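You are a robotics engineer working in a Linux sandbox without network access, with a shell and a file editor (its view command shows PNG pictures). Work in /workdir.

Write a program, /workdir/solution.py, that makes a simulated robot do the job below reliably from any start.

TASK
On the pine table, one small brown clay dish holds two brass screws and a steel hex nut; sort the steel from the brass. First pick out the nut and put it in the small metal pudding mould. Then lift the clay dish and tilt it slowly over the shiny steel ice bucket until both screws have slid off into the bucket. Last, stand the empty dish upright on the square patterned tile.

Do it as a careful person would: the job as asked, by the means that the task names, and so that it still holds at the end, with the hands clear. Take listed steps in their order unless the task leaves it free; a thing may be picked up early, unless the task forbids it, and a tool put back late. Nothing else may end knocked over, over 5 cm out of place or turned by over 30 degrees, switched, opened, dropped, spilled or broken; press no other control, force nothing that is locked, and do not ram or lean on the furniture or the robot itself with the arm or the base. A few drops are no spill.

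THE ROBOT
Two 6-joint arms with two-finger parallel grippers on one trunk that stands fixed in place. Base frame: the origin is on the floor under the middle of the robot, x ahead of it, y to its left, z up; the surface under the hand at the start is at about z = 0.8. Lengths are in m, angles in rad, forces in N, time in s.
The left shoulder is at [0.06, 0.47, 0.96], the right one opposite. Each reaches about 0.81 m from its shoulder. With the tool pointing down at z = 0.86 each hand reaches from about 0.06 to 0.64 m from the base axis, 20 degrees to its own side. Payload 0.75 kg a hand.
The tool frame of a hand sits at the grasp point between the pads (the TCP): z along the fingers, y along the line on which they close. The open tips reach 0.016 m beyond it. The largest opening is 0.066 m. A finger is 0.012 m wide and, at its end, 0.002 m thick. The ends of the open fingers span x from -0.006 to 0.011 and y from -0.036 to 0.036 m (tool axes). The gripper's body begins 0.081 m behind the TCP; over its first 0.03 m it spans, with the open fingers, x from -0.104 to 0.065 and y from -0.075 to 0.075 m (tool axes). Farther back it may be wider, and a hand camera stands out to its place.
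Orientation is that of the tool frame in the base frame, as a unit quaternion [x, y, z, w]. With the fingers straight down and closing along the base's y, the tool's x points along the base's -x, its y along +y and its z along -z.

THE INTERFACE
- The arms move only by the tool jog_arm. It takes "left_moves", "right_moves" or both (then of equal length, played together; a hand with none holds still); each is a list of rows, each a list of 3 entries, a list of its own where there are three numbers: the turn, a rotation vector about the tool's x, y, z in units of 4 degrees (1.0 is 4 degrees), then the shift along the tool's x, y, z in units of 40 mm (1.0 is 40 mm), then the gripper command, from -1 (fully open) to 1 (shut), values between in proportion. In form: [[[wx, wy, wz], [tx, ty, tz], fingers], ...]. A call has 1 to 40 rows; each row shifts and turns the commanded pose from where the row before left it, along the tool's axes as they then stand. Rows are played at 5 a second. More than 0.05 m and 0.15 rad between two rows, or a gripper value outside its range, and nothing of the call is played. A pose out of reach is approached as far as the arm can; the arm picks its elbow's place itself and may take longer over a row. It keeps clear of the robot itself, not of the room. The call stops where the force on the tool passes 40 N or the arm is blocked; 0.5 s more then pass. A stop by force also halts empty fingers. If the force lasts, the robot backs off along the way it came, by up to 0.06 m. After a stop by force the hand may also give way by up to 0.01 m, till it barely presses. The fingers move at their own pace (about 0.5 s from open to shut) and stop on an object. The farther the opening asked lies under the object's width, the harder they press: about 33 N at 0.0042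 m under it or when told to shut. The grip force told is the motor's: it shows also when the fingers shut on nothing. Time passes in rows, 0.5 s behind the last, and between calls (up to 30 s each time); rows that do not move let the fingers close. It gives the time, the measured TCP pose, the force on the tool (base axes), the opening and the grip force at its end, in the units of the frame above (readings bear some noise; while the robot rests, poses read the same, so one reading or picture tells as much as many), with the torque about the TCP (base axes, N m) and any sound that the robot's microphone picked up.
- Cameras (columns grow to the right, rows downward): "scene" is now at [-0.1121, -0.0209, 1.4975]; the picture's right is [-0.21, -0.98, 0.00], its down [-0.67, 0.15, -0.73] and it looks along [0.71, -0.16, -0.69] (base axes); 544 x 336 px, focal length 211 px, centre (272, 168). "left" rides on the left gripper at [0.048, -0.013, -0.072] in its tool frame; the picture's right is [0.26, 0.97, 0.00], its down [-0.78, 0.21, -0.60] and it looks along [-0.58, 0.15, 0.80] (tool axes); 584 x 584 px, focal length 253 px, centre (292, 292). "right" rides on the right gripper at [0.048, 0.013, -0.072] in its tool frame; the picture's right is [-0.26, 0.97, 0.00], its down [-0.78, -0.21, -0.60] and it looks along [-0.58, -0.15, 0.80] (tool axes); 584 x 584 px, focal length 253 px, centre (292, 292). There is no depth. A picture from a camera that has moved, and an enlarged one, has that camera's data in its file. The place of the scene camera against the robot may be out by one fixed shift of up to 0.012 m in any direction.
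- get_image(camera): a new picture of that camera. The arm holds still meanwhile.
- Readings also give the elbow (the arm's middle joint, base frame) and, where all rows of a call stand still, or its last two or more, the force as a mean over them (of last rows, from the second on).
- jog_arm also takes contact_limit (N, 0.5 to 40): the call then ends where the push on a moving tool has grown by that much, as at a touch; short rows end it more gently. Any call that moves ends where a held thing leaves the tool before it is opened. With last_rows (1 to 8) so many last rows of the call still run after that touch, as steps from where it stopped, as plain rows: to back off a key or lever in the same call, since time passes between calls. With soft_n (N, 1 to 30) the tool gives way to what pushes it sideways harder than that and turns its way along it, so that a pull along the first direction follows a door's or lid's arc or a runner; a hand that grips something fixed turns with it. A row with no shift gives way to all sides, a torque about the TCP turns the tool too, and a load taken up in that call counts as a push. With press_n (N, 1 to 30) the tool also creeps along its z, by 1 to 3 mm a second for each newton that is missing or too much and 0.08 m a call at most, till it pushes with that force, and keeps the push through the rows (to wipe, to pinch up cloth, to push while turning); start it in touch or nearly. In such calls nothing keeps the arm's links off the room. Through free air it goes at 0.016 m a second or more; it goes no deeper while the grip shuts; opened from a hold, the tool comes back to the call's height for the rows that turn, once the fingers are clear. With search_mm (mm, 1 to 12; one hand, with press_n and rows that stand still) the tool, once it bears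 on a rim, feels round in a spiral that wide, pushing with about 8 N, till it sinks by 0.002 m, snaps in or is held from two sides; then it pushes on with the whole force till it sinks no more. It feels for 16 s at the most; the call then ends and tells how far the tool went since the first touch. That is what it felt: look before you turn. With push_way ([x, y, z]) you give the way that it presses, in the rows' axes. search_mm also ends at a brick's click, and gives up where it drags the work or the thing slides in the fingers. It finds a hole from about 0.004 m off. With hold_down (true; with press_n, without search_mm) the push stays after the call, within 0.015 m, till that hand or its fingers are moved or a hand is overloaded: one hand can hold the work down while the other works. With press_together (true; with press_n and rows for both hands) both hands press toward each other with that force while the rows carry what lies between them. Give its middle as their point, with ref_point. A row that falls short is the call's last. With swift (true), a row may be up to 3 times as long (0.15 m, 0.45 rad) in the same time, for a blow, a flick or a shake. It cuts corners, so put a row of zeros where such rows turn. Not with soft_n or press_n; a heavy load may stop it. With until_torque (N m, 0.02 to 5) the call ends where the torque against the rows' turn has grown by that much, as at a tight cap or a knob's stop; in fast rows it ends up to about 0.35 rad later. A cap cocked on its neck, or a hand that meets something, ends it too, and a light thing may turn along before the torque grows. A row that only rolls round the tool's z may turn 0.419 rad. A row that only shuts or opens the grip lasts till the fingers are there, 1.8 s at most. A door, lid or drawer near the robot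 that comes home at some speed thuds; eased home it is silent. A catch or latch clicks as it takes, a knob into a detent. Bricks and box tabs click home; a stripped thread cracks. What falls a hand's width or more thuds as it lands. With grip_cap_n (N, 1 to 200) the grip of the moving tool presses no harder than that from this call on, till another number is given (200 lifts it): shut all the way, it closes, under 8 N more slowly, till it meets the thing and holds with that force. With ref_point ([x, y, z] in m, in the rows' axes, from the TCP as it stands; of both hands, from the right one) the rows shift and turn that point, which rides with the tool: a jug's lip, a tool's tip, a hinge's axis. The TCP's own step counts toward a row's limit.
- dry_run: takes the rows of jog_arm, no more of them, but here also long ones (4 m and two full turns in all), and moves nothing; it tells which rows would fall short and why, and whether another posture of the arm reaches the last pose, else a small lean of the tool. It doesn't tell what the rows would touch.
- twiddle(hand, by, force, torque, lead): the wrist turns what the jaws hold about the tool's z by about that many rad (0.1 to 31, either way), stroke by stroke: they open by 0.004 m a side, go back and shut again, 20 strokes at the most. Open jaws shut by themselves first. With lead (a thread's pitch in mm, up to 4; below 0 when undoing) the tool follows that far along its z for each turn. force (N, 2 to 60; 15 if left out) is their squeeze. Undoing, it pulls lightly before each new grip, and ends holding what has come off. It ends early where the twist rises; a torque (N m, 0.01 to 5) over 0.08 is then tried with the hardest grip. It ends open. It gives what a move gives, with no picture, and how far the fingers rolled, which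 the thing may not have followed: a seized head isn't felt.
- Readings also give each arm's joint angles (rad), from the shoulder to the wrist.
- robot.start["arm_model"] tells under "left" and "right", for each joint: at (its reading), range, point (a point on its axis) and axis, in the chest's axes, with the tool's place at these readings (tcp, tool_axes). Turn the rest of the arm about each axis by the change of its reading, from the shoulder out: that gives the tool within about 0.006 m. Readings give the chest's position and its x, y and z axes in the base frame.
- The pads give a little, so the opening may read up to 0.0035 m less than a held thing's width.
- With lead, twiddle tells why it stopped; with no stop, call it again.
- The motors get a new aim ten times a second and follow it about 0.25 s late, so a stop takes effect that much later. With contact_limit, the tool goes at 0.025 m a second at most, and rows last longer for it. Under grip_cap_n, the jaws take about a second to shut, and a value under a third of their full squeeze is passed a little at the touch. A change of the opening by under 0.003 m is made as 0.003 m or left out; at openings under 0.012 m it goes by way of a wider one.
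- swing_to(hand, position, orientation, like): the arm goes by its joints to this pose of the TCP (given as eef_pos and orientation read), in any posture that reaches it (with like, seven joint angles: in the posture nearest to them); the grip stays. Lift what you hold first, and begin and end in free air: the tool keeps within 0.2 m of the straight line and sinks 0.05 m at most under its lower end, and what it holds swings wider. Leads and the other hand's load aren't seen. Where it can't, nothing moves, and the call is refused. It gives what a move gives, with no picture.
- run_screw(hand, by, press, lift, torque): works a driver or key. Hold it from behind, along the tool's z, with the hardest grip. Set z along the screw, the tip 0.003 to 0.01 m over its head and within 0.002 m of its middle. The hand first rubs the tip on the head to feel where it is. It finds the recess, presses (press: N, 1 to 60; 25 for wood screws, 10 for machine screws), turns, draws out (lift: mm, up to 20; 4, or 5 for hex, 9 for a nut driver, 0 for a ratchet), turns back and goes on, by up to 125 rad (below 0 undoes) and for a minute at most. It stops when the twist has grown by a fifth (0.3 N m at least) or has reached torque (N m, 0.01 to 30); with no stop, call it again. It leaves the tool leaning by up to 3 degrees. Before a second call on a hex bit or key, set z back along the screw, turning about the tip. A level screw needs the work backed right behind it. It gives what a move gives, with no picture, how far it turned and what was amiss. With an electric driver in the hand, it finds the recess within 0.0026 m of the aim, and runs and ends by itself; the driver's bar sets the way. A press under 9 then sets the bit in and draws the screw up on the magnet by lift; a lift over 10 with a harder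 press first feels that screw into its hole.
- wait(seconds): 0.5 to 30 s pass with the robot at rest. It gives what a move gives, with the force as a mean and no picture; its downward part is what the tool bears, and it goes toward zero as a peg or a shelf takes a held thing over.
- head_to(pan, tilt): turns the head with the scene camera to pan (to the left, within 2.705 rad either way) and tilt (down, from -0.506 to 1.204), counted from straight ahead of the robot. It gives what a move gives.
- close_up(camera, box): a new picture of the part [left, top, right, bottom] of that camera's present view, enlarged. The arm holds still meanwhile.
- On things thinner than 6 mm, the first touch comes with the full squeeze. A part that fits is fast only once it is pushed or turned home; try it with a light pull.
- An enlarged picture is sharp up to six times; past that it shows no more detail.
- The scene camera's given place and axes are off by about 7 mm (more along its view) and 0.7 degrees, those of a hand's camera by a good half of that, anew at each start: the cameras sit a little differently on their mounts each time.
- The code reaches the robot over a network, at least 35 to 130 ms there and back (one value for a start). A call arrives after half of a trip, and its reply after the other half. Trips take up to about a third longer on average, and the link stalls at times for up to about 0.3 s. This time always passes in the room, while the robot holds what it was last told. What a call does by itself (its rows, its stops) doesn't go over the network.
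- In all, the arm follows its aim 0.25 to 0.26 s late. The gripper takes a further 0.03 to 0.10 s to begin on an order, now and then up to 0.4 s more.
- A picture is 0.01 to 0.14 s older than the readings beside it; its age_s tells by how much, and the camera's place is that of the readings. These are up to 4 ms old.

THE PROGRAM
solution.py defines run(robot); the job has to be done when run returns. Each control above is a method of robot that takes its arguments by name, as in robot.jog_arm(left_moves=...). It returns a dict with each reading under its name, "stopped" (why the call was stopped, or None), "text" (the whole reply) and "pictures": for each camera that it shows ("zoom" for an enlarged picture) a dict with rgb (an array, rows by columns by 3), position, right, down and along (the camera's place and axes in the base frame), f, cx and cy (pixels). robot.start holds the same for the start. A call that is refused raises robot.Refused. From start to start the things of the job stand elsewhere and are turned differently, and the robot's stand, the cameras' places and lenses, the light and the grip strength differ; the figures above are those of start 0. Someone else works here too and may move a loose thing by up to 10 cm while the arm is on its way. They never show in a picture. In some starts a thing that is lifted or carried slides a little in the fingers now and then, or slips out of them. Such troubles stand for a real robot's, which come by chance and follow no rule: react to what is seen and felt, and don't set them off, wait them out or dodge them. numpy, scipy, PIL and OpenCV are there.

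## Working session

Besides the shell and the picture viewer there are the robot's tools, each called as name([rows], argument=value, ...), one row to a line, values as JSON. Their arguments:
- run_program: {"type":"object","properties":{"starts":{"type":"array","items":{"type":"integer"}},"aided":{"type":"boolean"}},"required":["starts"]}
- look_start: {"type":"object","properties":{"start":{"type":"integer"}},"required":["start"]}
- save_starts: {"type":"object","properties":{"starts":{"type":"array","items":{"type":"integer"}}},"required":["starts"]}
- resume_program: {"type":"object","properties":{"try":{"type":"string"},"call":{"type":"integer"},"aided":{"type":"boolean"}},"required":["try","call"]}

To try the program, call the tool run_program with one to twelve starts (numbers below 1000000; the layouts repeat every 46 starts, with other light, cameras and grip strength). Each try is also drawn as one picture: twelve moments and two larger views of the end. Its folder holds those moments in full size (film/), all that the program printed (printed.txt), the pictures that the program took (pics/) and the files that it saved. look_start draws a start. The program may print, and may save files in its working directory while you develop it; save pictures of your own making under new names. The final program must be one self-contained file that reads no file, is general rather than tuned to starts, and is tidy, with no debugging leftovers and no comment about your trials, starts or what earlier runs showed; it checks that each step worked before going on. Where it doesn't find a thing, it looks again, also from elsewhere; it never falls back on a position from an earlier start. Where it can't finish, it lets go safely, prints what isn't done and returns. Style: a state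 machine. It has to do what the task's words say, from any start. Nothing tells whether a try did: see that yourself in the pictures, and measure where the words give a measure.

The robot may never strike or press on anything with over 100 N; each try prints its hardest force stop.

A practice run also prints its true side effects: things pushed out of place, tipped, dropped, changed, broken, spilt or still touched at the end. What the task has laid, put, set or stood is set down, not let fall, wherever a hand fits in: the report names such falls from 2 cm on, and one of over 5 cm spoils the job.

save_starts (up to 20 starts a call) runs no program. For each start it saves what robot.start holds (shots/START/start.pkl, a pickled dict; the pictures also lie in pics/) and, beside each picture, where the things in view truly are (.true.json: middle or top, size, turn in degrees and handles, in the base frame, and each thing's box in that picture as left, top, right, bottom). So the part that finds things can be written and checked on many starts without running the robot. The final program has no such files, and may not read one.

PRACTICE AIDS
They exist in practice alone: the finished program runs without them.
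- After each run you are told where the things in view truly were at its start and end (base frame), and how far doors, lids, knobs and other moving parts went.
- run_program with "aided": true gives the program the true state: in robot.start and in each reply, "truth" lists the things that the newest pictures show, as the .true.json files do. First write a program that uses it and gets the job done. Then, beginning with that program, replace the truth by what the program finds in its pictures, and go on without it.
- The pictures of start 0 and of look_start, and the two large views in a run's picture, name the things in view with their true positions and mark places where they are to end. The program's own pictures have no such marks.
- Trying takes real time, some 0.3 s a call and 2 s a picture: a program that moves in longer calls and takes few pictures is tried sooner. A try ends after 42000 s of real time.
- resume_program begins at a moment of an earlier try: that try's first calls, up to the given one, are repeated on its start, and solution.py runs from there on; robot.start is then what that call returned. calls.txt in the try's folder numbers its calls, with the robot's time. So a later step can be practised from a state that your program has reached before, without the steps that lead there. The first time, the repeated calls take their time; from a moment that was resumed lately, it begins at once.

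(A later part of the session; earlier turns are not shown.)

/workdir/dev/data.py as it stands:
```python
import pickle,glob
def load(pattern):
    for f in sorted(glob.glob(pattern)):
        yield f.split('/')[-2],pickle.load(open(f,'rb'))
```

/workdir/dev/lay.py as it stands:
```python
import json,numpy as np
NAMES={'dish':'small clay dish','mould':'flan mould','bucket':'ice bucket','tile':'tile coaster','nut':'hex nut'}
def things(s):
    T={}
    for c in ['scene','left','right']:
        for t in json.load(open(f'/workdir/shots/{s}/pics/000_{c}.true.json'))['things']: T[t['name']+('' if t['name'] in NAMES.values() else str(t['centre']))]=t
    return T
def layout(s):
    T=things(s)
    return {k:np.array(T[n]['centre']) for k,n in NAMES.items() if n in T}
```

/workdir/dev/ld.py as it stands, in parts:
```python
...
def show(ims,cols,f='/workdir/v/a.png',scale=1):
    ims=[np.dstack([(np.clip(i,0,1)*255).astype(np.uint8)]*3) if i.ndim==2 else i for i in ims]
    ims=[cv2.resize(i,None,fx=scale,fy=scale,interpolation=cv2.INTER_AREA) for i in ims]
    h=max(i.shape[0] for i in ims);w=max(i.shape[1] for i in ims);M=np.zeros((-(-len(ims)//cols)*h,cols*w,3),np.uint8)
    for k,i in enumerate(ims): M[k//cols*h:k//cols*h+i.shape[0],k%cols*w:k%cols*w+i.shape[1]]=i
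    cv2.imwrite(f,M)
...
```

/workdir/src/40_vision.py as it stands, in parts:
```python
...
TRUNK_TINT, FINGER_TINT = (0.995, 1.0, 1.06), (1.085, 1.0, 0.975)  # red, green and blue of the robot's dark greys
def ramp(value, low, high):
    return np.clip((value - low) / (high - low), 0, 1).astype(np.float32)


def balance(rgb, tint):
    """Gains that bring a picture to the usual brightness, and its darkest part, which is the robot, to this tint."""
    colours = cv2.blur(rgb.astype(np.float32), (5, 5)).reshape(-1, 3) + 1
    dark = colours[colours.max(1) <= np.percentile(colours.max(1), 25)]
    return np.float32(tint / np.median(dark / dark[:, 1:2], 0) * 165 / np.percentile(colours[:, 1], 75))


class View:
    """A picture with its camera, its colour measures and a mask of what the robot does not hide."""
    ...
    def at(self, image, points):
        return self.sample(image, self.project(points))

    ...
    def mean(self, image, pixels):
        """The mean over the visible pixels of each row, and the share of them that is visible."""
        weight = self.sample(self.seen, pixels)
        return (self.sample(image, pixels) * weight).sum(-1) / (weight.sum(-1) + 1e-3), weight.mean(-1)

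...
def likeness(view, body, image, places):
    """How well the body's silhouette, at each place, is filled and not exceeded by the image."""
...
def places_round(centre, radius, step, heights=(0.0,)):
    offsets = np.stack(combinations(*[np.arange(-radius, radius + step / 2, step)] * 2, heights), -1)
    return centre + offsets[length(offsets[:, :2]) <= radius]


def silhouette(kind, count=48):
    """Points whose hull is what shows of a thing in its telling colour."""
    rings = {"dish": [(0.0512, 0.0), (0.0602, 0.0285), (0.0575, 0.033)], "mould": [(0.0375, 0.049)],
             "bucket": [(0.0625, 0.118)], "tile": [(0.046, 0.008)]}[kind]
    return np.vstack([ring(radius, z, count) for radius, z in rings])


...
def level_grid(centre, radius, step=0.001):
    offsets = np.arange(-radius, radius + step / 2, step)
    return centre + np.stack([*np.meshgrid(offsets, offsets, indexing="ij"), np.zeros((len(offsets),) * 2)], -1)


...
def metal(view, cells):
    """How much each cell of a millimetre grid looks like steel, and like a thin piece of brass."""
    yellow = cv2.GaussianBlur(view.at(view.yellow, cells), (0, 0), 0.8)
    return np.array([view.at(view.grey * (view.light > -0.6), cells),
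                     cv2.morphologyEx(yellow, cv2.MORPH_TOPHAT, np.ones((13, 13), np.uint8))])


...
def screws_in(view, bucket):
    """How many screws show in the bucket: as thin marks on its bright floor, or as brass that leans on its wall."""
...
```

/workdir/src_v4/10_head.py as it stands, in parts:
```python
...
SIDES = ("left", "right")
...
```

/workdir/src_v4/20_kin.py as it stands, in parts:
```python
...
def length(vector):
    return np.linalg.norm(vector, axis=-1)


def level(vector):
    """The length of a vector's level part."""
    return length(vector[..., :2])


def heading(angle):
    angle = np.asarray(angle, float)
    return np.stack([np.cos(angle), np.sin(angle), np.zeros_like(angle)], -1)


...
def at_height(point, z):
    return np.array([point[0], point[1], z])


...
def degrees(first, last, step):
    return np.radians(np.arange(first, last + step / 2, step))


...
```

```bash
cd /workdir && ls runs/057_start2042/pics | grep -E 'left|right' | grep png | tail -12; cat runs/057_start2053/pics/012_zoom.json; echo; cat dev/rp.py dev/ld.py; python - <<'EOF'
import cv2,numpy as np,glob
f=sorted(glob.glob('runs/057_start2042/pics/*_left.png'))
print(f[-5:])
cv2.imwrite('v/a.png',np.hstack([cv2.resize(cv2.imread(x)[130:400,160:430],(640,640),interpolation=cv2.INTER_CUBIC) for x in f[-4:-2]]))
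f=sorted(glob.glob('runs/057_start2053/pics/*.png'))[-6:]
ims=[cv2.resize(cv2.imread(x),(435,269)) for x in f]
cv2.imwrite('v/b.png',np.vstack([np.hstack(ims[:3]),np.hstack(ims[3:])]))
EOF
```

```text
073_left.png
079_left.png
085_left.png
088_left.png
098_left.png
099_left.png
132_left.png
151_left.png
153_left.png
155_left.png
159_right.png
162_right.png
{"position": [-0.1156, -0.0001, 1.4887], "right": [-0.001, -1.0, 0.0], "down": [-0.7518, 0.0008, -0.6594], "along": [0.6594, -0.0007, -0.7518], "f": 1464.4, "cx": -89.7, "cy": 60.4, "age_s": 0.024}
exec(open('/workdir/dev/ld.py').read());exec(open('/workdir/src/60_job.py').read())
import json,glob
def PIC(f):
    c=json.load(open(f[:f.rindex('.')]+'.json'));return dict(c,gains=np.float32(1),rgb=cv2.imread(f[:f.rindex('.')]+'.png')[...,::-1])
def chroma(rgb):
    r,g,b=np.moveaxis(np.log(cv2.GaussianBlur(rgb.astype(np.float32),(0,0),0.7)+6),-1,0);return r-g,g-b,g
RUNS=sorted(sum([glob.glob(f'/workdir/runs/{a}_*') for a in ('039','041','042','043','044')],[]))
import sys,time,pickle;sys.path.insert(0,'/workdir/dev')
from lay import *
from data import *
for f in ['10_head','20_kin','30_arm','40_vision','50_plan']: exec(open(f'/workdir/src/{f}.py').read())
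np.set_printoptions(precision=3,suppress=True,linewidth=200)
def true(r,k):
    t=[t for t in r['truth'] if t['name']==NAMES[k]]
    return at_height(t[0]['centre'],0.8) if t else None
def pic(r): return list(r['pictures'].values())[0]
def pose_of(rd,h):
    axes=Rotation.from_quat(rd[h+'_orientation']).as_matrix();return np.array(rd[h+'_eef_pos'])+axes@TCP_TO_TIP,axes
def run_data(run):
    D={d['n']:d for d in pickle.load(open(f'/workdir/runs/{run}/log.pkl','rb')) if d['cam']};G={}
    for d in D.values():
        p=pic(d['r'])
        if d['cam'] not in G: G[d['cam']]=balance(p['rgb'],FINGER_TINT if d['cam'] in SIDES else TRUNK_TINT)
        p['gains']=G[d['cam']]
    return D
def hview(d):
    h=d['cam'];a=d['arms'][h];return hand_view(pic(d['r']),pose_of(d['rd'],h),d['rd'][h+'_finger_gap'],a['err'],a['lean'])
def bgr(d): return np.ascontiguousarray(pic(d['r'])['rgb'][...,::-1])
def dots(im,v,pts,col=(0,255,0),r=1):
    for p in v.project(np.reshape(pts,(-1,3))): cv2.circle(im,tuple(p.round().astype(int).tolist()),r,col,-1)
def show(ims,cols,f='/workdir/v/a.png',scale=1):
    ims=[np.dstack([(np.clip(i,0,1)*255).astype(np.uint8)]*3) if i.ndim==2 else i for i in ims]
    ims=[cv2.resize(i,None,fx=scale,fy=scale,interpolation=cv2.INTER_AREA) for i in ims]
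    h=max(i.shape[0] for i in ims);w=max(i.shape[1] for i in ims);M=np.zeros((-(-len(ims)//cols)*h,cols*w,3),np.uint8)
    for k,i in enumerate(ims): M[k//cols*h:k//cols*h+i.shape[0],k%cols*w:k%cols*w+i.shape[1]]=i
    cv2.imwrite(f,M)
def moves(run):
    last={}
    for n,d in run_data(run).items():
        for t in d['r'].get('truth',[]):
            if t['name'] in list(NAMES.values())[:4]:
                c=np.array(t['centre']);k=t['name']
                if k in last and level(c-last[k][1])>0.012 and not(k==NAMES['dish'] and (c[2]>0.83 or last[k][1][2]>0.83)):
                    print(run,k,'moved',((c-last[k][1])*1e3).round(),'between',last[k][0],n,d['state'],'t',d['rd']['clock'],'tips',[pose_of(x,h)[0].round(2) for x in (last[k][2],d['rd']) for h in SIDES if pose_of(x,h)[0][2]<1.1])
                last[k]=n,c,d['rd']
def held_view(d):
    v=hview(d);h=d['cam'];a=d['arms'][h];hold=a['hold'];rp=pose_of(d['rd'],h)
    v.straighten(swing(UP,a['lean'].T@rp[1]@hold[1][2]));axes=v.lean.T@rp[1]
    return v,v.tip-axes@hold[1].T@hold[0]
class _L: pass
def arms_of(d):
    l=_L();l.reading=dict(d['rd'],pictures={h:dict(position=np.zeros(3),along=np.zeros(3)) for h in SIDES});o=[]
    for h in SIDES:
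        a=Arm(l,h);x=d['arms'][h];a.lean,a.offset,a.load,a.hold,a.camera_error=x['lean'],x['offset'],x['load'],x['hold'],x['err'];o.append(a)
    return o
def sview(d,show_load=False,pad=0.015):
    v=View(pic(d['r']));A=arms_of(d);off=[a.offset for a in A if a.offset is not None]
    for a in A:
        c,r=body_balls(a,a.q,a.gap,None if show_load else a.dish_hold);v.hide_balls(c-(a.offset if a.offset is not None else off[0] if off else 0),r+(0.03 if a.offset is None else pad))
    return v
['runs/057_start2042/pics/099_left.png', 'runs/057_start2042/pics/132_left.png', 'runs/057_start2042/pics/151_left.png', 'runs/057_start2042/pics/153_left.png', 'runs/057_start2042/pics/155_left.png']
```

View /workdir/v/a.png

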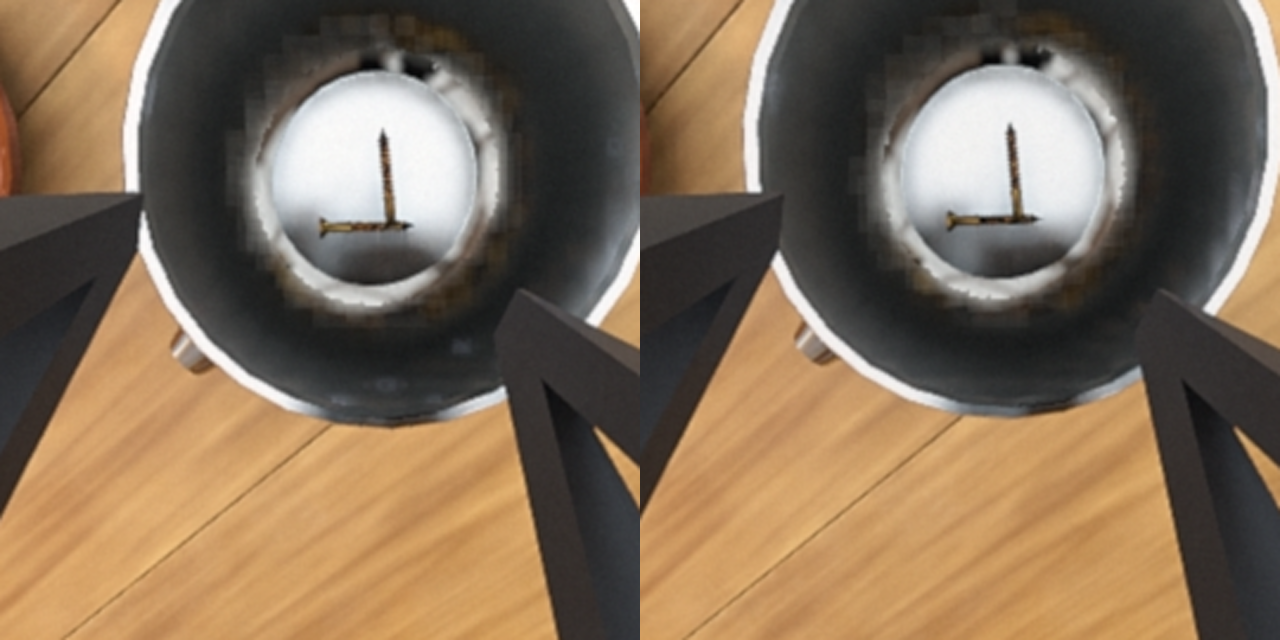

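View /workdir/v/b.png

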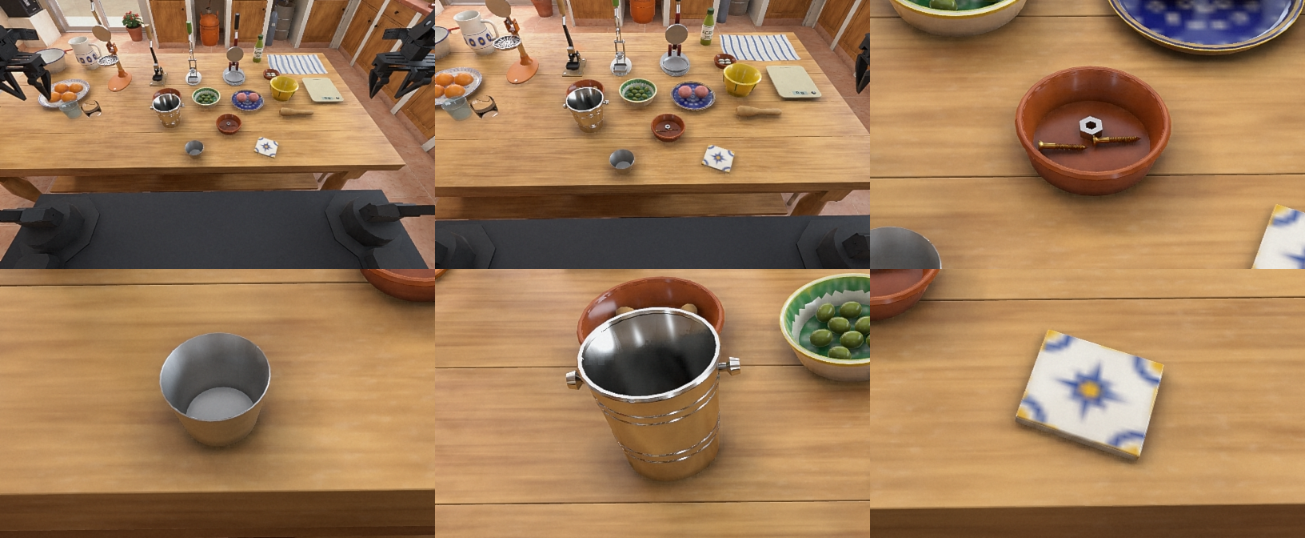

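```bash
cd /workdir && cp -r src src_v5; grep -c "" /dev/null; for r in 049 050 051 052 053 054 055 056 057; do echo "$r: $(ls -d runs/${r}_* | wc -l) runs; $(grep -l 'does not find the dish standing' runs/${r}_*/printed.txt | sed 's/.*start//;s/.printed.txt//' | tr '\n' ' ')"; done; cat t50.py; for s in 056_start2039 057_start2043 057_start2049 057_start2055; do ls runs/$s/pics | grep right.png | tail -9 | tr '\n' ' '; echo; done
```

```text
0
049: 0 runs; 
050: 0 runs; 
051: 0 runs; 
052: 0 runs; 
053: 0 runs; 
054: 12 runs; 
055: 12 runs; 
056: 12 runs; 2039 
057: 12 runs; 2043 2049 2055 
exec(open('dev/ld.py').read())
import glob,json
data=[]
for d in sorted(sum([glob.glob(f'runs/{a}_*') for a in sys.argv[1:]],[])):
    for f in sorted(glob.glob(d+'/pics/*_left.json')+glob.glob(d+'/pics/*_right.json')):
        c=json.load(open(f));p=np.array(c['position'])
        if 1.0<p[2]<1.075 and c['along'][2]<-0.85:
            im=cv2.imread(f[:-4]+'png');v=View(dict(c,rgb=im[...,::-1]))
            pl=places_round(at_height(p,0.8),0.1,0.005);s=likeness(v,silhouette('bucket'),v.grey,pl)
            if s.max()>0.5: data.append((d[-3:],v,pl[np.argmax(s)],im))
out=[]
for name,v,b,im in data:
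    c=screws_in(v,b);print(name,c,v.note[2],v.note[3],end=' | ');fl=v.note[0];cells=level_grid(fl,0.07)
    out.append(dict(name=name,cells=cells-fl,rgb=np.dstack([v.at(im[...,k].astype(np.float32),cells) for k in range(3)]).astype(np.uint8),light=v.at(v.light,cells),yellow=v.at(v.yellow,cells),hue=v.at(v.hue,cells),brass=metal(v,cells)[1],count=c))
pickle.dump(out,open('bucket.pkl','wb'))
ims=[]
for o in out:
    im=o['rgb'].copy();cv2.putText(im,'%s:%d'%(o['name'],o['count']),(2,12),0,0.4,(0,255,0),1);ims.append(im)
show(ims,10)
154_right.png 158_right.png 180_right.png 182_right.png 187_right.png 214_right.png 218_right.png 222_right.png 226_right.png 
000_right.png 005_right.png 152_right.png 156_right.png 178_right.png 180_right.png 184_right.png 189_right.png 
000_right.png 004_right.png 152_right.png 155_right.png 177_right.png 179_right.png 181_right.png 186_right.png 
000_right.png 004_right.png 153_right.png 155_right.png 177_right.png 179_right.png 184_right.png 189_right.png ls: cannot access 'runs/049_*': No such file or directory
grep: runs/049_*/printed.txt: No such file or directory
ls: cannot access 'runs/050_*': No such file or directory
grep: runs/050_*/printed.txt: No such file or directory
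ls: cannot access 'runs/051_*': No such file or directory
grep: runs/051_*/printed.txt: No such file or directory
ls: cannot access 'runs/052_*': No such file or directory
grep: runs/052_*/printed.txt: No such file or directory
ls: cannot access 'runs/053_*': No such file or directory
grep: runs/053_*/printed.txt: No such file or directory
```

```bash
cd /workdir && ls runs | cut -d_ -f1 | uniq -c | tr '\n' ' '; echo; grep -l 'does not find the .* standing' runs/*/printed.txt; df -h /workdir | tail -1; python - <<'EOF'
import cv2,numpy as np
F=['056_start2039/pics/154','056_start2039/pics/158','057_start2043/pics/152','057_start2043/pics/156','057_start2049/pics/152','057_start2049/pics/155','057_start2055/pics/153','057_start2055/pics/155']
ims=[cv2.resize(cv2.imread('runs/'+f+'_right.png'),(340,340),interpolation=cv2.INTER_AREA) for f in F]
cv2.imwrite('v/a.png',np.vstack([np.hstack(ims[0::2]),np.hstack(ims[1::2])]))
EOF
```

```text
      1 004       1 005       1 006       6 007       4 008       1 009       3 010       8 011       2 012       2 013       6 014       8 015       8 016       6 017      12 018       6 019       4 020       3 021       1 022       2 023      10 024       6 025       8 026       3 027       8 028      12 029       2 030      12 031       1 032      12 033      11 034       1 035      12 036       1 037       1 038       2 039       1 040      12 041      12 042      11 043      11 044      12 054      12 055      12 056      12 057 
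runs/023_start32/printed.txt
runs/023_start35/printed.txt
runs/025_start168/printed.txt
runs/034_start396/printed.txt
runs/042_start477/printed.txt
runs/044_start500/printed.txt
runs/056_start2039/printed.txt
runs/057_start2043/printed.txt
runs/057_start2049/printed.txt
runs/057_start2055/printed.txt
/dev/vda        252G  7.8G   74G  10% /
```

View /workdir/v/a.png

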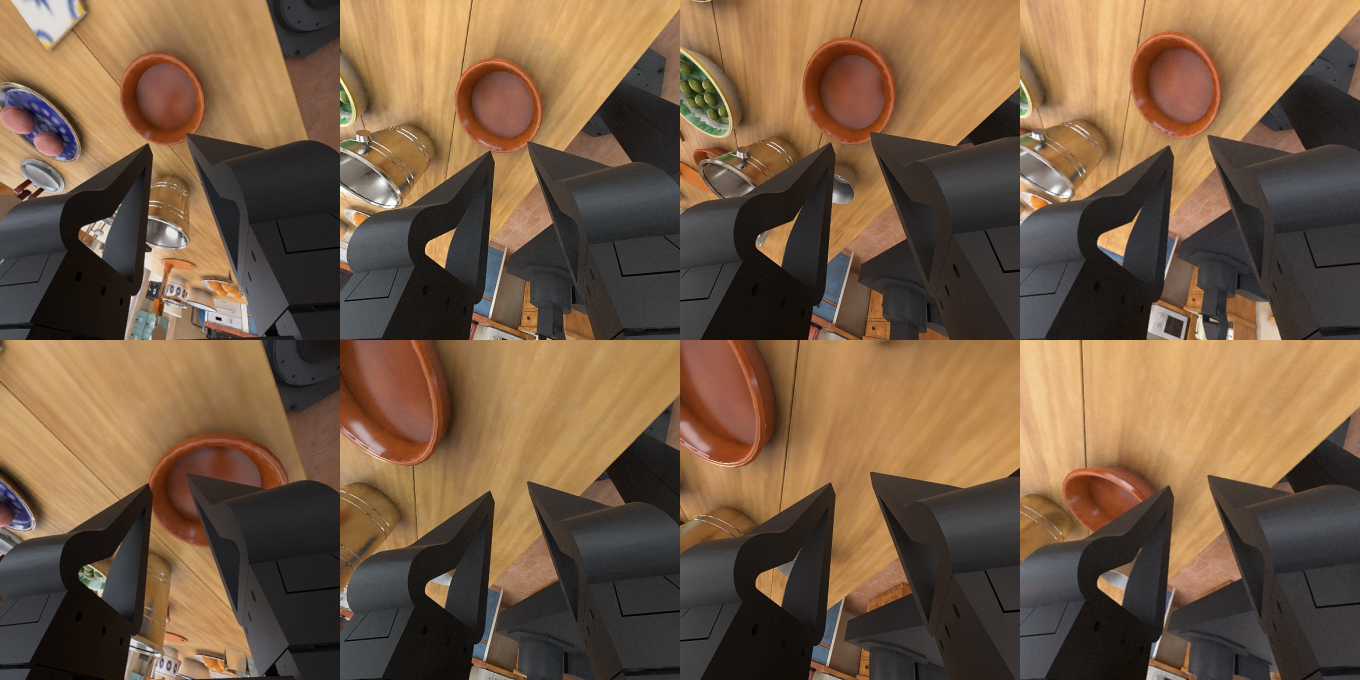

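```bash
cd /workdir && cat > t63.py <<'EOF'
exec(open('dev/ld.py').read())
import glob,json
def PIC(f):
    c=json.load(open(f[:f.rindex('.')]+'.json'));return dict(c,rgb=cv2.imread(f[:f.rindex('.')]+'.png')[...,::-1])
data=[]
for d in sorted(sum([glob.glob(f'runs/{a}_*') for a in sys.argv[1:]],[])):
    for side in SIDES:
        F=sorted(glob.glob(d+f'/pics/*_{side}.json'))
        if len(F)<2: continue
        g=balance(PIC(F[1])['rgb'],FINGER_TINT)
        for f in F:
            c=json.load(open(f));p=np.array(c['position'])
            if 1.0<p[2]<1.075 and c['along'][2]<-0.85:
                v=View(dict(PIC(f),gains=g))
                pl=places_round(at_height(p,0.8),0.1,0.005);s=likeness(v,silhouette('bucket'),v.grey,pl)
                if s.max()>0.5: data.append((f,g,pl[np.argmax(s)]))
pickle.dump(data,open('bucket_files.pkl','wb'));print(len(data))
EOF
python t63.py 031 033 034 036 039 041 042 043 044 055 056 057
cat > t64.py <<'EOF'
exec(open('dev/ld.py').read())
import glob,json
def PIC(f):
    c=json.load(open(f[:f.rindex('.')]+'.json'));return dict(c,rgb=cv2.imread(f[:f.rindex('.')]+'.png')[...,::-1])
_p=patches;L=[]
def patches(*a):
    L[:]=_p(*a);return list(L)
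def ext(p):
    ax=np.linalg.svd(p[:,:2]-p[:,:2].mean(0),full_matrices=False)[2];return (np.sort(np.ptp(p[:,:2]@ax.T,axis=0))*1e3).round().astype(int).tolist()
ims=[];two=[]
for f,g,b in pickle.load(open('bucket_files.pkl','rb')):
    P=PIC(f);v=View(dict(P,gains=g));c=screws_in(v,b);name=f.split('/')[1].split('start')[1]
    e=[(len(p),*ext(p)) for p in L]
    if len(L)==2: two+=e
    if len(L)!=2 or c!=2 or max(x[1] for x in e)>14:
        print(name,f[-14:],c,e,v.note[3]);cells=level_grid(v.note[0],0.07)
        im=np.dstack([v.at(P['rgb'][...,k].astype(np.float32),cells) for k in (2,1,0)]).astype(np.uint8);cv2.putText(im,'%s:%d'%(name,c),(2,12),0,0.4,(0,255,0),1);ims.append(im)
print(np.percentile(two,[0,5,50,90,95,99,100],axis=0).T);show(ims,9)
EOF
python t64.py
```

```text
86
407 /138_left.json 3 [(206, 14, 40), (174, 6, 36)] 52
462 /178_left.json 2 [(352, 27, 49)] 0
463 /135_left.json 2 [(346, 38, 46)] 0
464 /130_left.json 3 [(442, 22, 40), (174, 12, 42)] 0
468 /134_left.json 3 [(396, 13, 52), (171, 8, 37)] 0
472 /132_left.json 2 [(341, 30, 60)] 0
473 /174_left.json 3 [(363, 21, 39)] 142
475 /128_left.json 3 [(191, 8, 38), (174, 6, 37)] 58
478 /137_left.json 2 [(326, 36, 46)] 0
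479 /126_left.json 2 [(363, 27, 44)] 0
480 /131_left.json 2 [(204, 15, 27), (160, 7, 35)] 0
483 /128_left.json 2 [(384, 36, 47)] 3
484 /131_left.json 2 [(357, 30, 42)] 0
485 /132_left.json 2 [(302, 29, 51)] 0
488 /130_left.json 3 [(349, 18, 40), (164, 6, 37)] 0
492 /132_left.json 1 [(175, 6, 37)] 0
494 /132_left.json 3 [(465, 21, 44), (170, 6, 38)] 3
495 /173_left.json 3 [(300, 14, 44), (178, 7, 37)] 0
497 /134_left.json 2 [(341, 20, 46)] 0
501 /140_left.json 1 [(253, 18, 36)] 0
502 /075_left.json 0 [] 0
502 /133_left.json 2 [(379, 30, 42)] 0
504 /251_left.json 2 [(342, 36, 48)] 5
2032 /331_left.json 3 [(311, 20, 41), (183, 8, 38)] 0
2048 /134_left.json 2 [(188, 15, 17), (183, 7, 38)] 0
2052 /234_left.json 0 [] 0
2052 /250_left.json 0 [] 0
2064 /136_left.json 2 [(158, 6, 36), (220, 15, 42)] 0
2068 /138_left.json 2 [(430, 37, 39)] 0
2027 /126_left.json 2 [(93, 6, 19)] 70
2034 /132_left.json 3 [(364, 20, 41), (163, 4, 38)] 0
2042 /132_left.json 1 [(191, 17, 38)] 0
2042 /151_left.json 2 [(270, 31, 47)] 0
2043 /131_left.json 3 [(639, 20, 46), (175, 6, 38)] 0
2045 /134_left.json 3 [(256, 11, 41), (137, 4, 36)] 30
2047 /132_left.json 2 [(390, 38, 44)] 0
2050 /129_left.json 2 [(296, 21, 50)] 28
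2050 196_right.json 0 [] 0
2051 /259_left.json 3 [(193, 8, 38), (291, 17, 43)] 0
[[ 85.   123.4  175.   238.   309.35 459.71 639.  ]
 [  4.     5.     7.    13.7   16.7   20.77  22.  ]
 [ 17.    23.3   37.    42.7   43.85  45.77  52.  ]]
```

View /workdir/v/a.png

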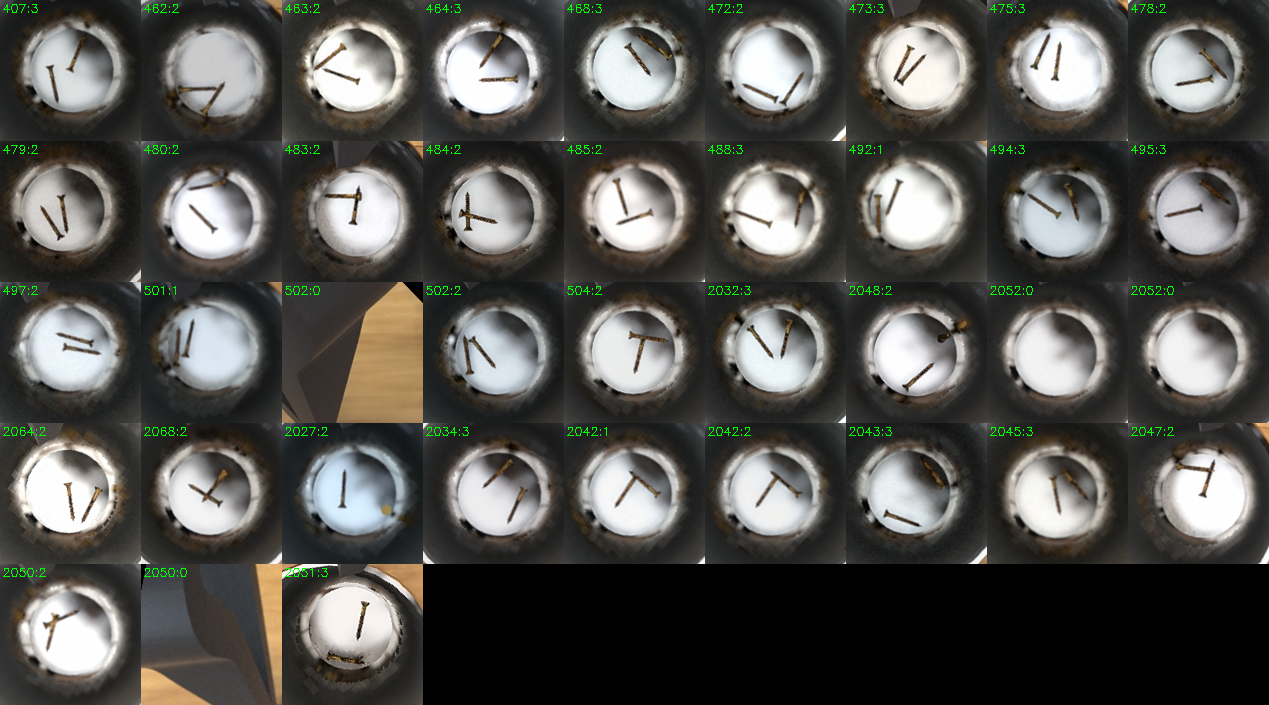

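```bash
cd /workdir && cat > t65.py <<'EOF'
exec(open('dev/ld.py').read())
import glob,json
def PIC(f):
    c=json.load(open(f[:f.rindex('.')]+'.json'));return dict(c,rgb=cv2.imread(f[:f.rindex('.')]+'.png')[...,::-1])
out=[]
for f,g,b in pickle.load(open('bucket_files.pkl','rb')):
    name=f.split('/')[1].split('start')[1]+'/'+f.split('/')[-1][:3]
    if name in('502/075','2050/196'): continue
    P=PIC(f);v=View(dict(P,gains=g));c=screws_in(v,b);cells=level_grid(v.note[0],0.07)
    out.append(dict(name=name,cells=cells-v.note[0],rgb=np.dstack([v.at(P['rgb'][...,k].astype(np.float32),cells) for k in (2,1,0)]).astype(np.uint8),light=v.at(v.light,cells),yellow=v.at(v.yellow,cells),brass=metal(v,cells)[1],marks=v.note[1],count=c))
pickle.dump(out,open('bucket.pkl','wb'))
ims=[]
for o in out:
    if o['name'].split('/')[0] in '2042 492 501 2027 2043 2052 2048 2051'.split():
        d=cv2.morphologyEx(o['light'],cv2.MORPH_BLACKHAT,np.ones((11,11),np.uint8));im=o['rgb'].copy();cv2.putText(im,o['name'],(2,12),0,0.4,(0,255,0),1)
        ims+=[im,d,o['brass']*2,o['marks']*(0.5+0.5*(o['brass']>0.07))]
show(ims,8,scale=1.15)
EOF
python t65.py
```

```text
(no output)
```

View /workdir/v/a.png

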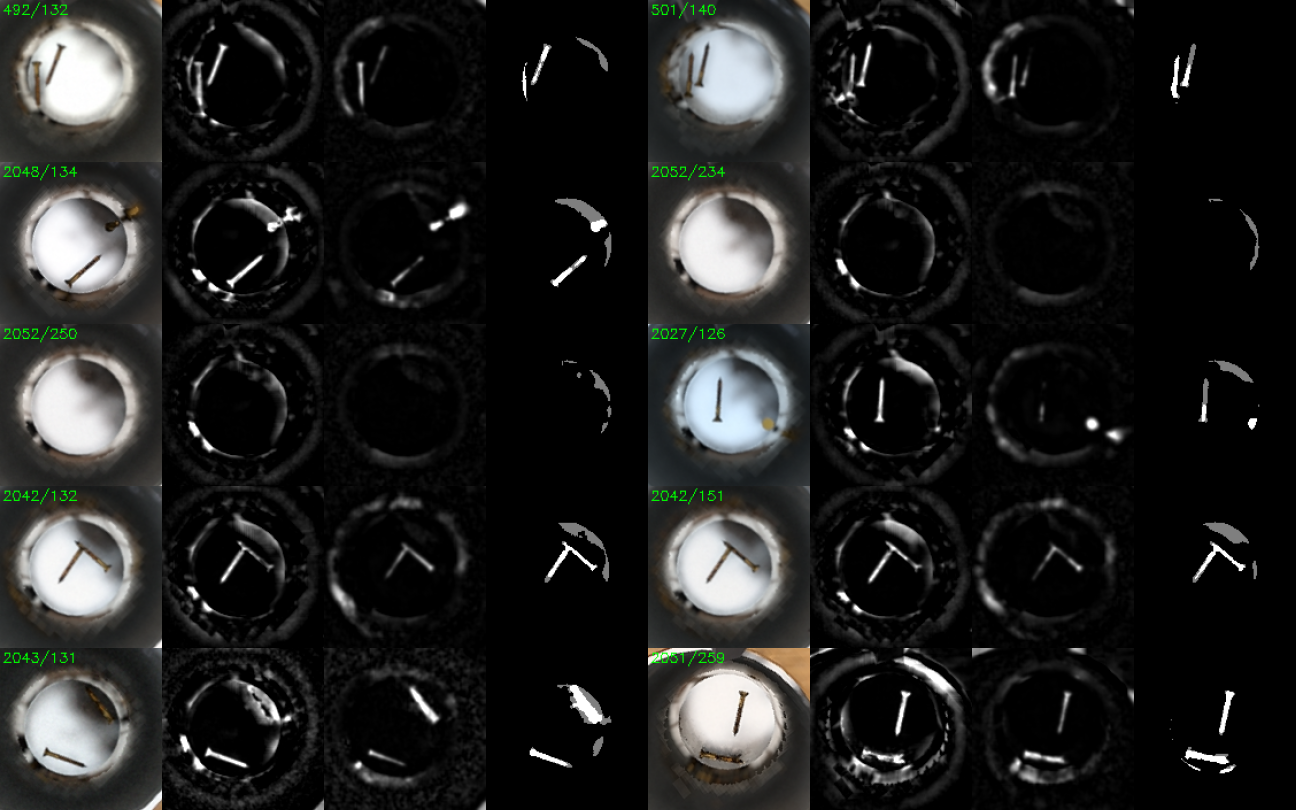

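```bash
cd /workdir && cat > t66.py <<'EOF'
exec(open('dev/ld.py').read())
def ridges(image, angles):
    x, y = np.meshgrid(*[np.arange(-17, 18)] * 2, indexing="ij")
    out=[]
    for a in angles:
        along, across = x*np.cos(a)+y*np.sin(a), y*np.cos(a)-x*np.sin(a)
        def mean(p,q):
            k=(ramp(np.abs(along-p),5.5,4.5)*ramp(np.abs(across-q),1.8,0.8));return cv2.filter2D(image,-1,k/k.sum())
        out.append(np.min([mean(p,0)-(mean(p,-4)+mean(p,4))/2-W*np.abs(mean(p,-4)-mean(p,4)) for p in (-9,0,9)],0))
    return np.array(out)
A=degrees(0,174,6);ims=[];res=[]
W=float(sys.argv[1]);K=float(sys.argv[2]);R=float(sys.argv[3])
for o in pickle.load(open('bucket.pkl','rb')):
    cells=o['cells'];s=ridges(K*o['yellow']-o['light'],A)*(level(cells)<R);v=[];im=o['rgb'].copy()
    for i in range(3):
        b=np.unravel_index(np.argmax(s),s.shape);v.append(s[b]);d=cells-cells[b[1:]]
        s*=~((np.abs(d@heading(A[b[0]]+np.pi/2))<0.004)&(length(d)<0.025)&(np.abs(np.sin(A-A[b[0]]))<0.45)[:,None,None])
        h=heading(A[b[0]])[1::-1]*14;c=np.array(b[:0:-1]);cv2.line(im,tuple((c-h).astype(int).tolist()),tuple((c+h).astype(int).tolist()),[(0,255,0),(255,0,0),(0,0,255)][i],1)
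    cv2.putText(im,'%s %.2f %.2f'%(o['name'].split('/')[0],v[1],v[2]),(2,12),0,0.4,(0,255,0),1);res.append((o['name'],v,im))
r=sorted(res,key=lambda r:r[1][1]);print('second',[(n,round(float(v[1]),2)) for n,v,_ in r[:10]]);ims=[x[2] for x in r[:9]]
r=sorted(res,key=lambda r:-r[1][2]);print('third',[(n,round(float(v[2]),2)) for n,v,_ in r[:8]]);ims+=[x[2] for x in r[:9]]
show(ims,9)
EOF
for a in "0 1.5 0.04" "0.5 1.5 0.04" "0.25 2.5 0.04" "0.25 1.5 0.04"; do echo $a; python t66.py $a; done
```

```text
0 1.5 0.04
second [('2052/250', 0.51), ('2052/234', 0.55), ('496/179', 0.62), ('2060/247', 0.64), ('2027/126', 0.64), ('2045/134', 0.68), ('488/130', 0.69), ('2043/131', 0.72), ('2034/132', 0.74), ('2050/129', 0.75)]
third [('471/130', 1.14), ('2046/131', 1.01), ('2035/127', 0.93), ('470/136', 0.93), ('477/135', 0.85), ('482/132', 0.85), ('2041/170', 0.77), ('469/131', 0.76)]
0.5 1.5 0.04
second [('2052/250', 0.13), ('2052/234', 0.14), ('2027/126', 0.32), ('2060/247', 0.41), ('496/179', 0.44), ('468/134', 0.46), ('2041/170', 0.47), ('2050/129', 0.6), ('495/173', 0.62), ('2042/132', 0.62)]
third [('471/130', 0.6), ('470/136', 0.5), ('2025/140', 0.48), ('484/131', 0.47), ('2035/127', 0.46), ('379/131', 0.44), ('2037/220', 0.44), ('2030/167', 0.43)]
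0.25 2.5 0.04
second [('2052/250', 0.22), ('2052/234', 0.25), ('2027/126', 0.41), ('496/179', 0.6), ('2060/247', 0.62), ('2050/129', 0.76), ('489/129', 0.82), ('2024/133', 0.84), ('480/131', 0.86), ('490/131', 0.86)]
third [('471/130', 0.9), ('494/132', 0.88), ('2025/140', 0.86), ('470/136', 0.69), ('484/131', 0.67), ('379/131', 0.67), ('467/179', 0.67), ('2046/131', 0.63)]
0.25 1.5 0.04
second [('2052/250', 0.23), ('2052/234', 0.26), ('2027/126', 0.41), ('2060/247', 0.5), ('496/179', 0.54), ('2041/170', 0.61), ('2050/129', 0.65), ('2045/134', 0.66), ('495/173', 0.68), ('488/130', 0.69)]
third [('471/130', 0.84), ('470/136', 0.72), ('2025/140', 0.66), ('2046/131', 0.65), ('2035/127', 0.64), ('467/179', 0.56), ('484/131', 0.55), ('2041/170', 0.53)]
```

View /workdir/v/a.png

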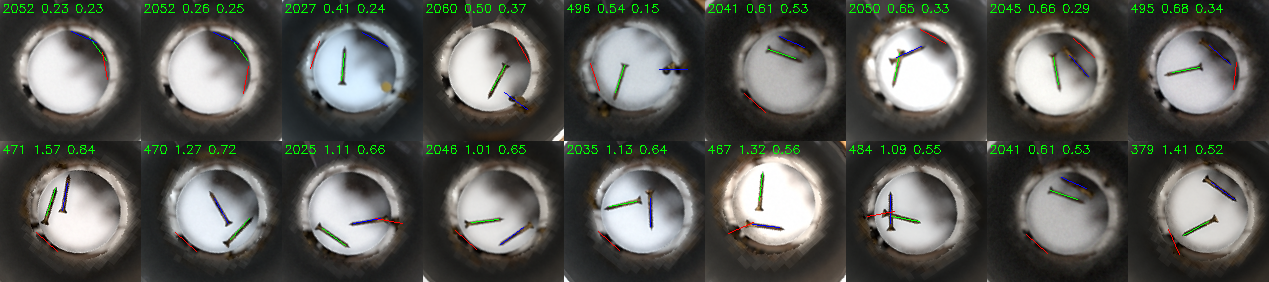

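```bash
cd /workdir && cat > t66.py <<'EOF'
exec(open('dev/ld.py').read())
def ridges(image, angles):
    x, y = np.meshgrid(*[np.arange(-17, 18)] * 2, indexing="ij")
    out=[]
    for a in angles:
        along, across = x*np.cos(a)+y*np.sin(a), y*np.cos(a)-x*np.sin(a)
        def mean(p,q):
            k=(ramp(np.abs(along-p),5.5,4.5)*ramp(np.abs(across-q),1.8,0.8));return cv2.filter2D(image,-1,k/k.sum())
        out.append(np.min([mean(p,0)-np.maximum(mean(p,-4),mean(p,4)) for p in (-9,0,9)],0))
    return np.array(out)
A=degrees(0,174,6);ims=[];res=[]
K=float(sys.argv[1]);R=float(sys.argv[2]);B=float(sys.argv[3])
for o in pickle.load(open('bucket.pkl','rb')):
    cells=o['cells'];fits=np.maximum(*[level(cells+e*heading(A)[:,None,None]) for e in(-0.018,0.018)])<R
    s=ridges(K*o['yellow']-o['light'],A)*fits*(cv2.dilate(o['brass'],np.ones((9,9),np.uint8))>B);v=[];im=o['rgb'].copy()
    for i in range(3):
        b=np.unravel_index(np.argmax(s),s.shape);v.append(s[b]);d=cells-cells[b[1:]]
        s*=~((np.abs(d@heading(A[b[0]]+np.pi/2))<0.004)&(length(d)<0.032)&(np.abs(np.sin(A-A[b[0]]))<0.45)[:,None,None])
        h=heading(A[b[0]])[1::-1]*14;c=np.array(b[:0:-1]);cv2.line(im,tuple((c-h).astype(int).tolist()),tuple((c+h).astype(int).tolist()),[(0,255,0),(255,0,0),(0,0,255)][i],1)
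    cv2.putText(im,'%s %.2f %.2f'%(o['name'].split('/')[0],v[1],v[2]),(2,12),0,0.4,(0,255,0),1);res.append((o['name'],v,im))
r=sorted(res,key=lambda r:r[1][1]);print('second',[(n,round(float(v[1]),2)) for n,v,_ in r[:10]]);ims=[x[2] for x in r[:9]]
r=sorted(res,key=lambda r:-r[1][2]);print('third',[(n,round(float(v[2]),2)) for n,v,_ in r[:8]]);ims+=[x[2] for x in r[:9]]
show(ims,9)
EOF
for a in "1.5 0.046 0.05" "2.5 0.044 0.05" "3.5 0.045 0.05" "2.5 0.046 0" "2.5 0.046 0.05"; do echo $a; python t66.py $a; done
```

```text
1.5 0.046 0.05
second [('2052/250', 0.01), ('2052/234', 0.04), ('2060/247', 0.08), ('2027/126', 0.1), ('496/179', 0.12), ('2048/134', 0.25), ('468/134', 0.46), ('2041/170', 0.47), ('2050/129', 0.6), ('495/173', 0.62)]
third [('471/130', 0.6), ('2046/131', 0.55), ('470/136', 0.52), ('482/132', 0.48), ('2034/132', 0.46), ('2035/127', 0.46), ('2049/131', 0.39), ('467/179', 0.36)]
2.5 0.044 0.05
second [('2052/250', 0.02), ('2052/234', 0.05), ('496/179', 0.06), ('2060/247', 0.09), ('2027/126', 0.12), ('2048/134', 0.26), ('2050/129', 0.72), ('489/129', 0.78), ('480/131', 0.82), ('2024/133', 0.83)]
third [('471/130', 0.62), ('468/134', 0.41), ('2035/127', 0.4), ('2032/331', 0.35), ('486/135', 0.31), ('2029/129', 0.31), ('499/123', 0.26), ('2038/200', 0.26)]
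3.5 0.045 0.05
second [('2052/250', 0.02), ('2052/234', 0.05), ('496/179', 0.06), ('2060/247', 0.12), ('2027/126', 0.12), ('2048/134', 0.27), ('2050/129', 0.78), ('489/129', 0.84), ('480/131', 0.86), ('2024/133', 0.87)]
third [('471/130', 0.67), ('2046/131', 0.47), ('468/134', 0.43), ('477/135', 0.39), ('2032/331', 0.39), ('470/136', 0.38), ('500/128', 0.35), ('2043/131', 0.34)]
2.5 0.046 0
second [('2052/250', 0.12), ('2052/234', 0.14), ('2060/247', 0.15), ('496/179', 0.16), ('2048/134', 0.26), ('2027/126', 0.32), ('2050/129', 0.72), ('489/129', 0.78), ('480/131', 0.82), ('2024/133', 0.83)]
third [('471/130', 0.62), ('2046/131', 0.52), ('470/136', 0.48), ('2030/167', 0.45), ('467/179', 0.44), ('482/132', 0.44), ('468/134', 0.41), ('2035/127', 0.4)]
2.5 0.046 0.05
second [('2052/250', 0.02), ('2052/234', 0.05), ('496/179', 0.08), ('2060/247', 0.1), ('2027/126', 0.12), ('2048/134', 0.26), ('2050/129', 0.72), ('489/129', 0.78), ('480/131', 0.82), ('2024/133', 0.83)]
third [('471/130', 0.62), ('2046/131', 0.52), ('470/136', 0.48), ('467/179', 0.44), ('482/132', 0.44), ('468/134', 0.41), ('2035/127', 0.4), ('2034/132', 0.4)]
```

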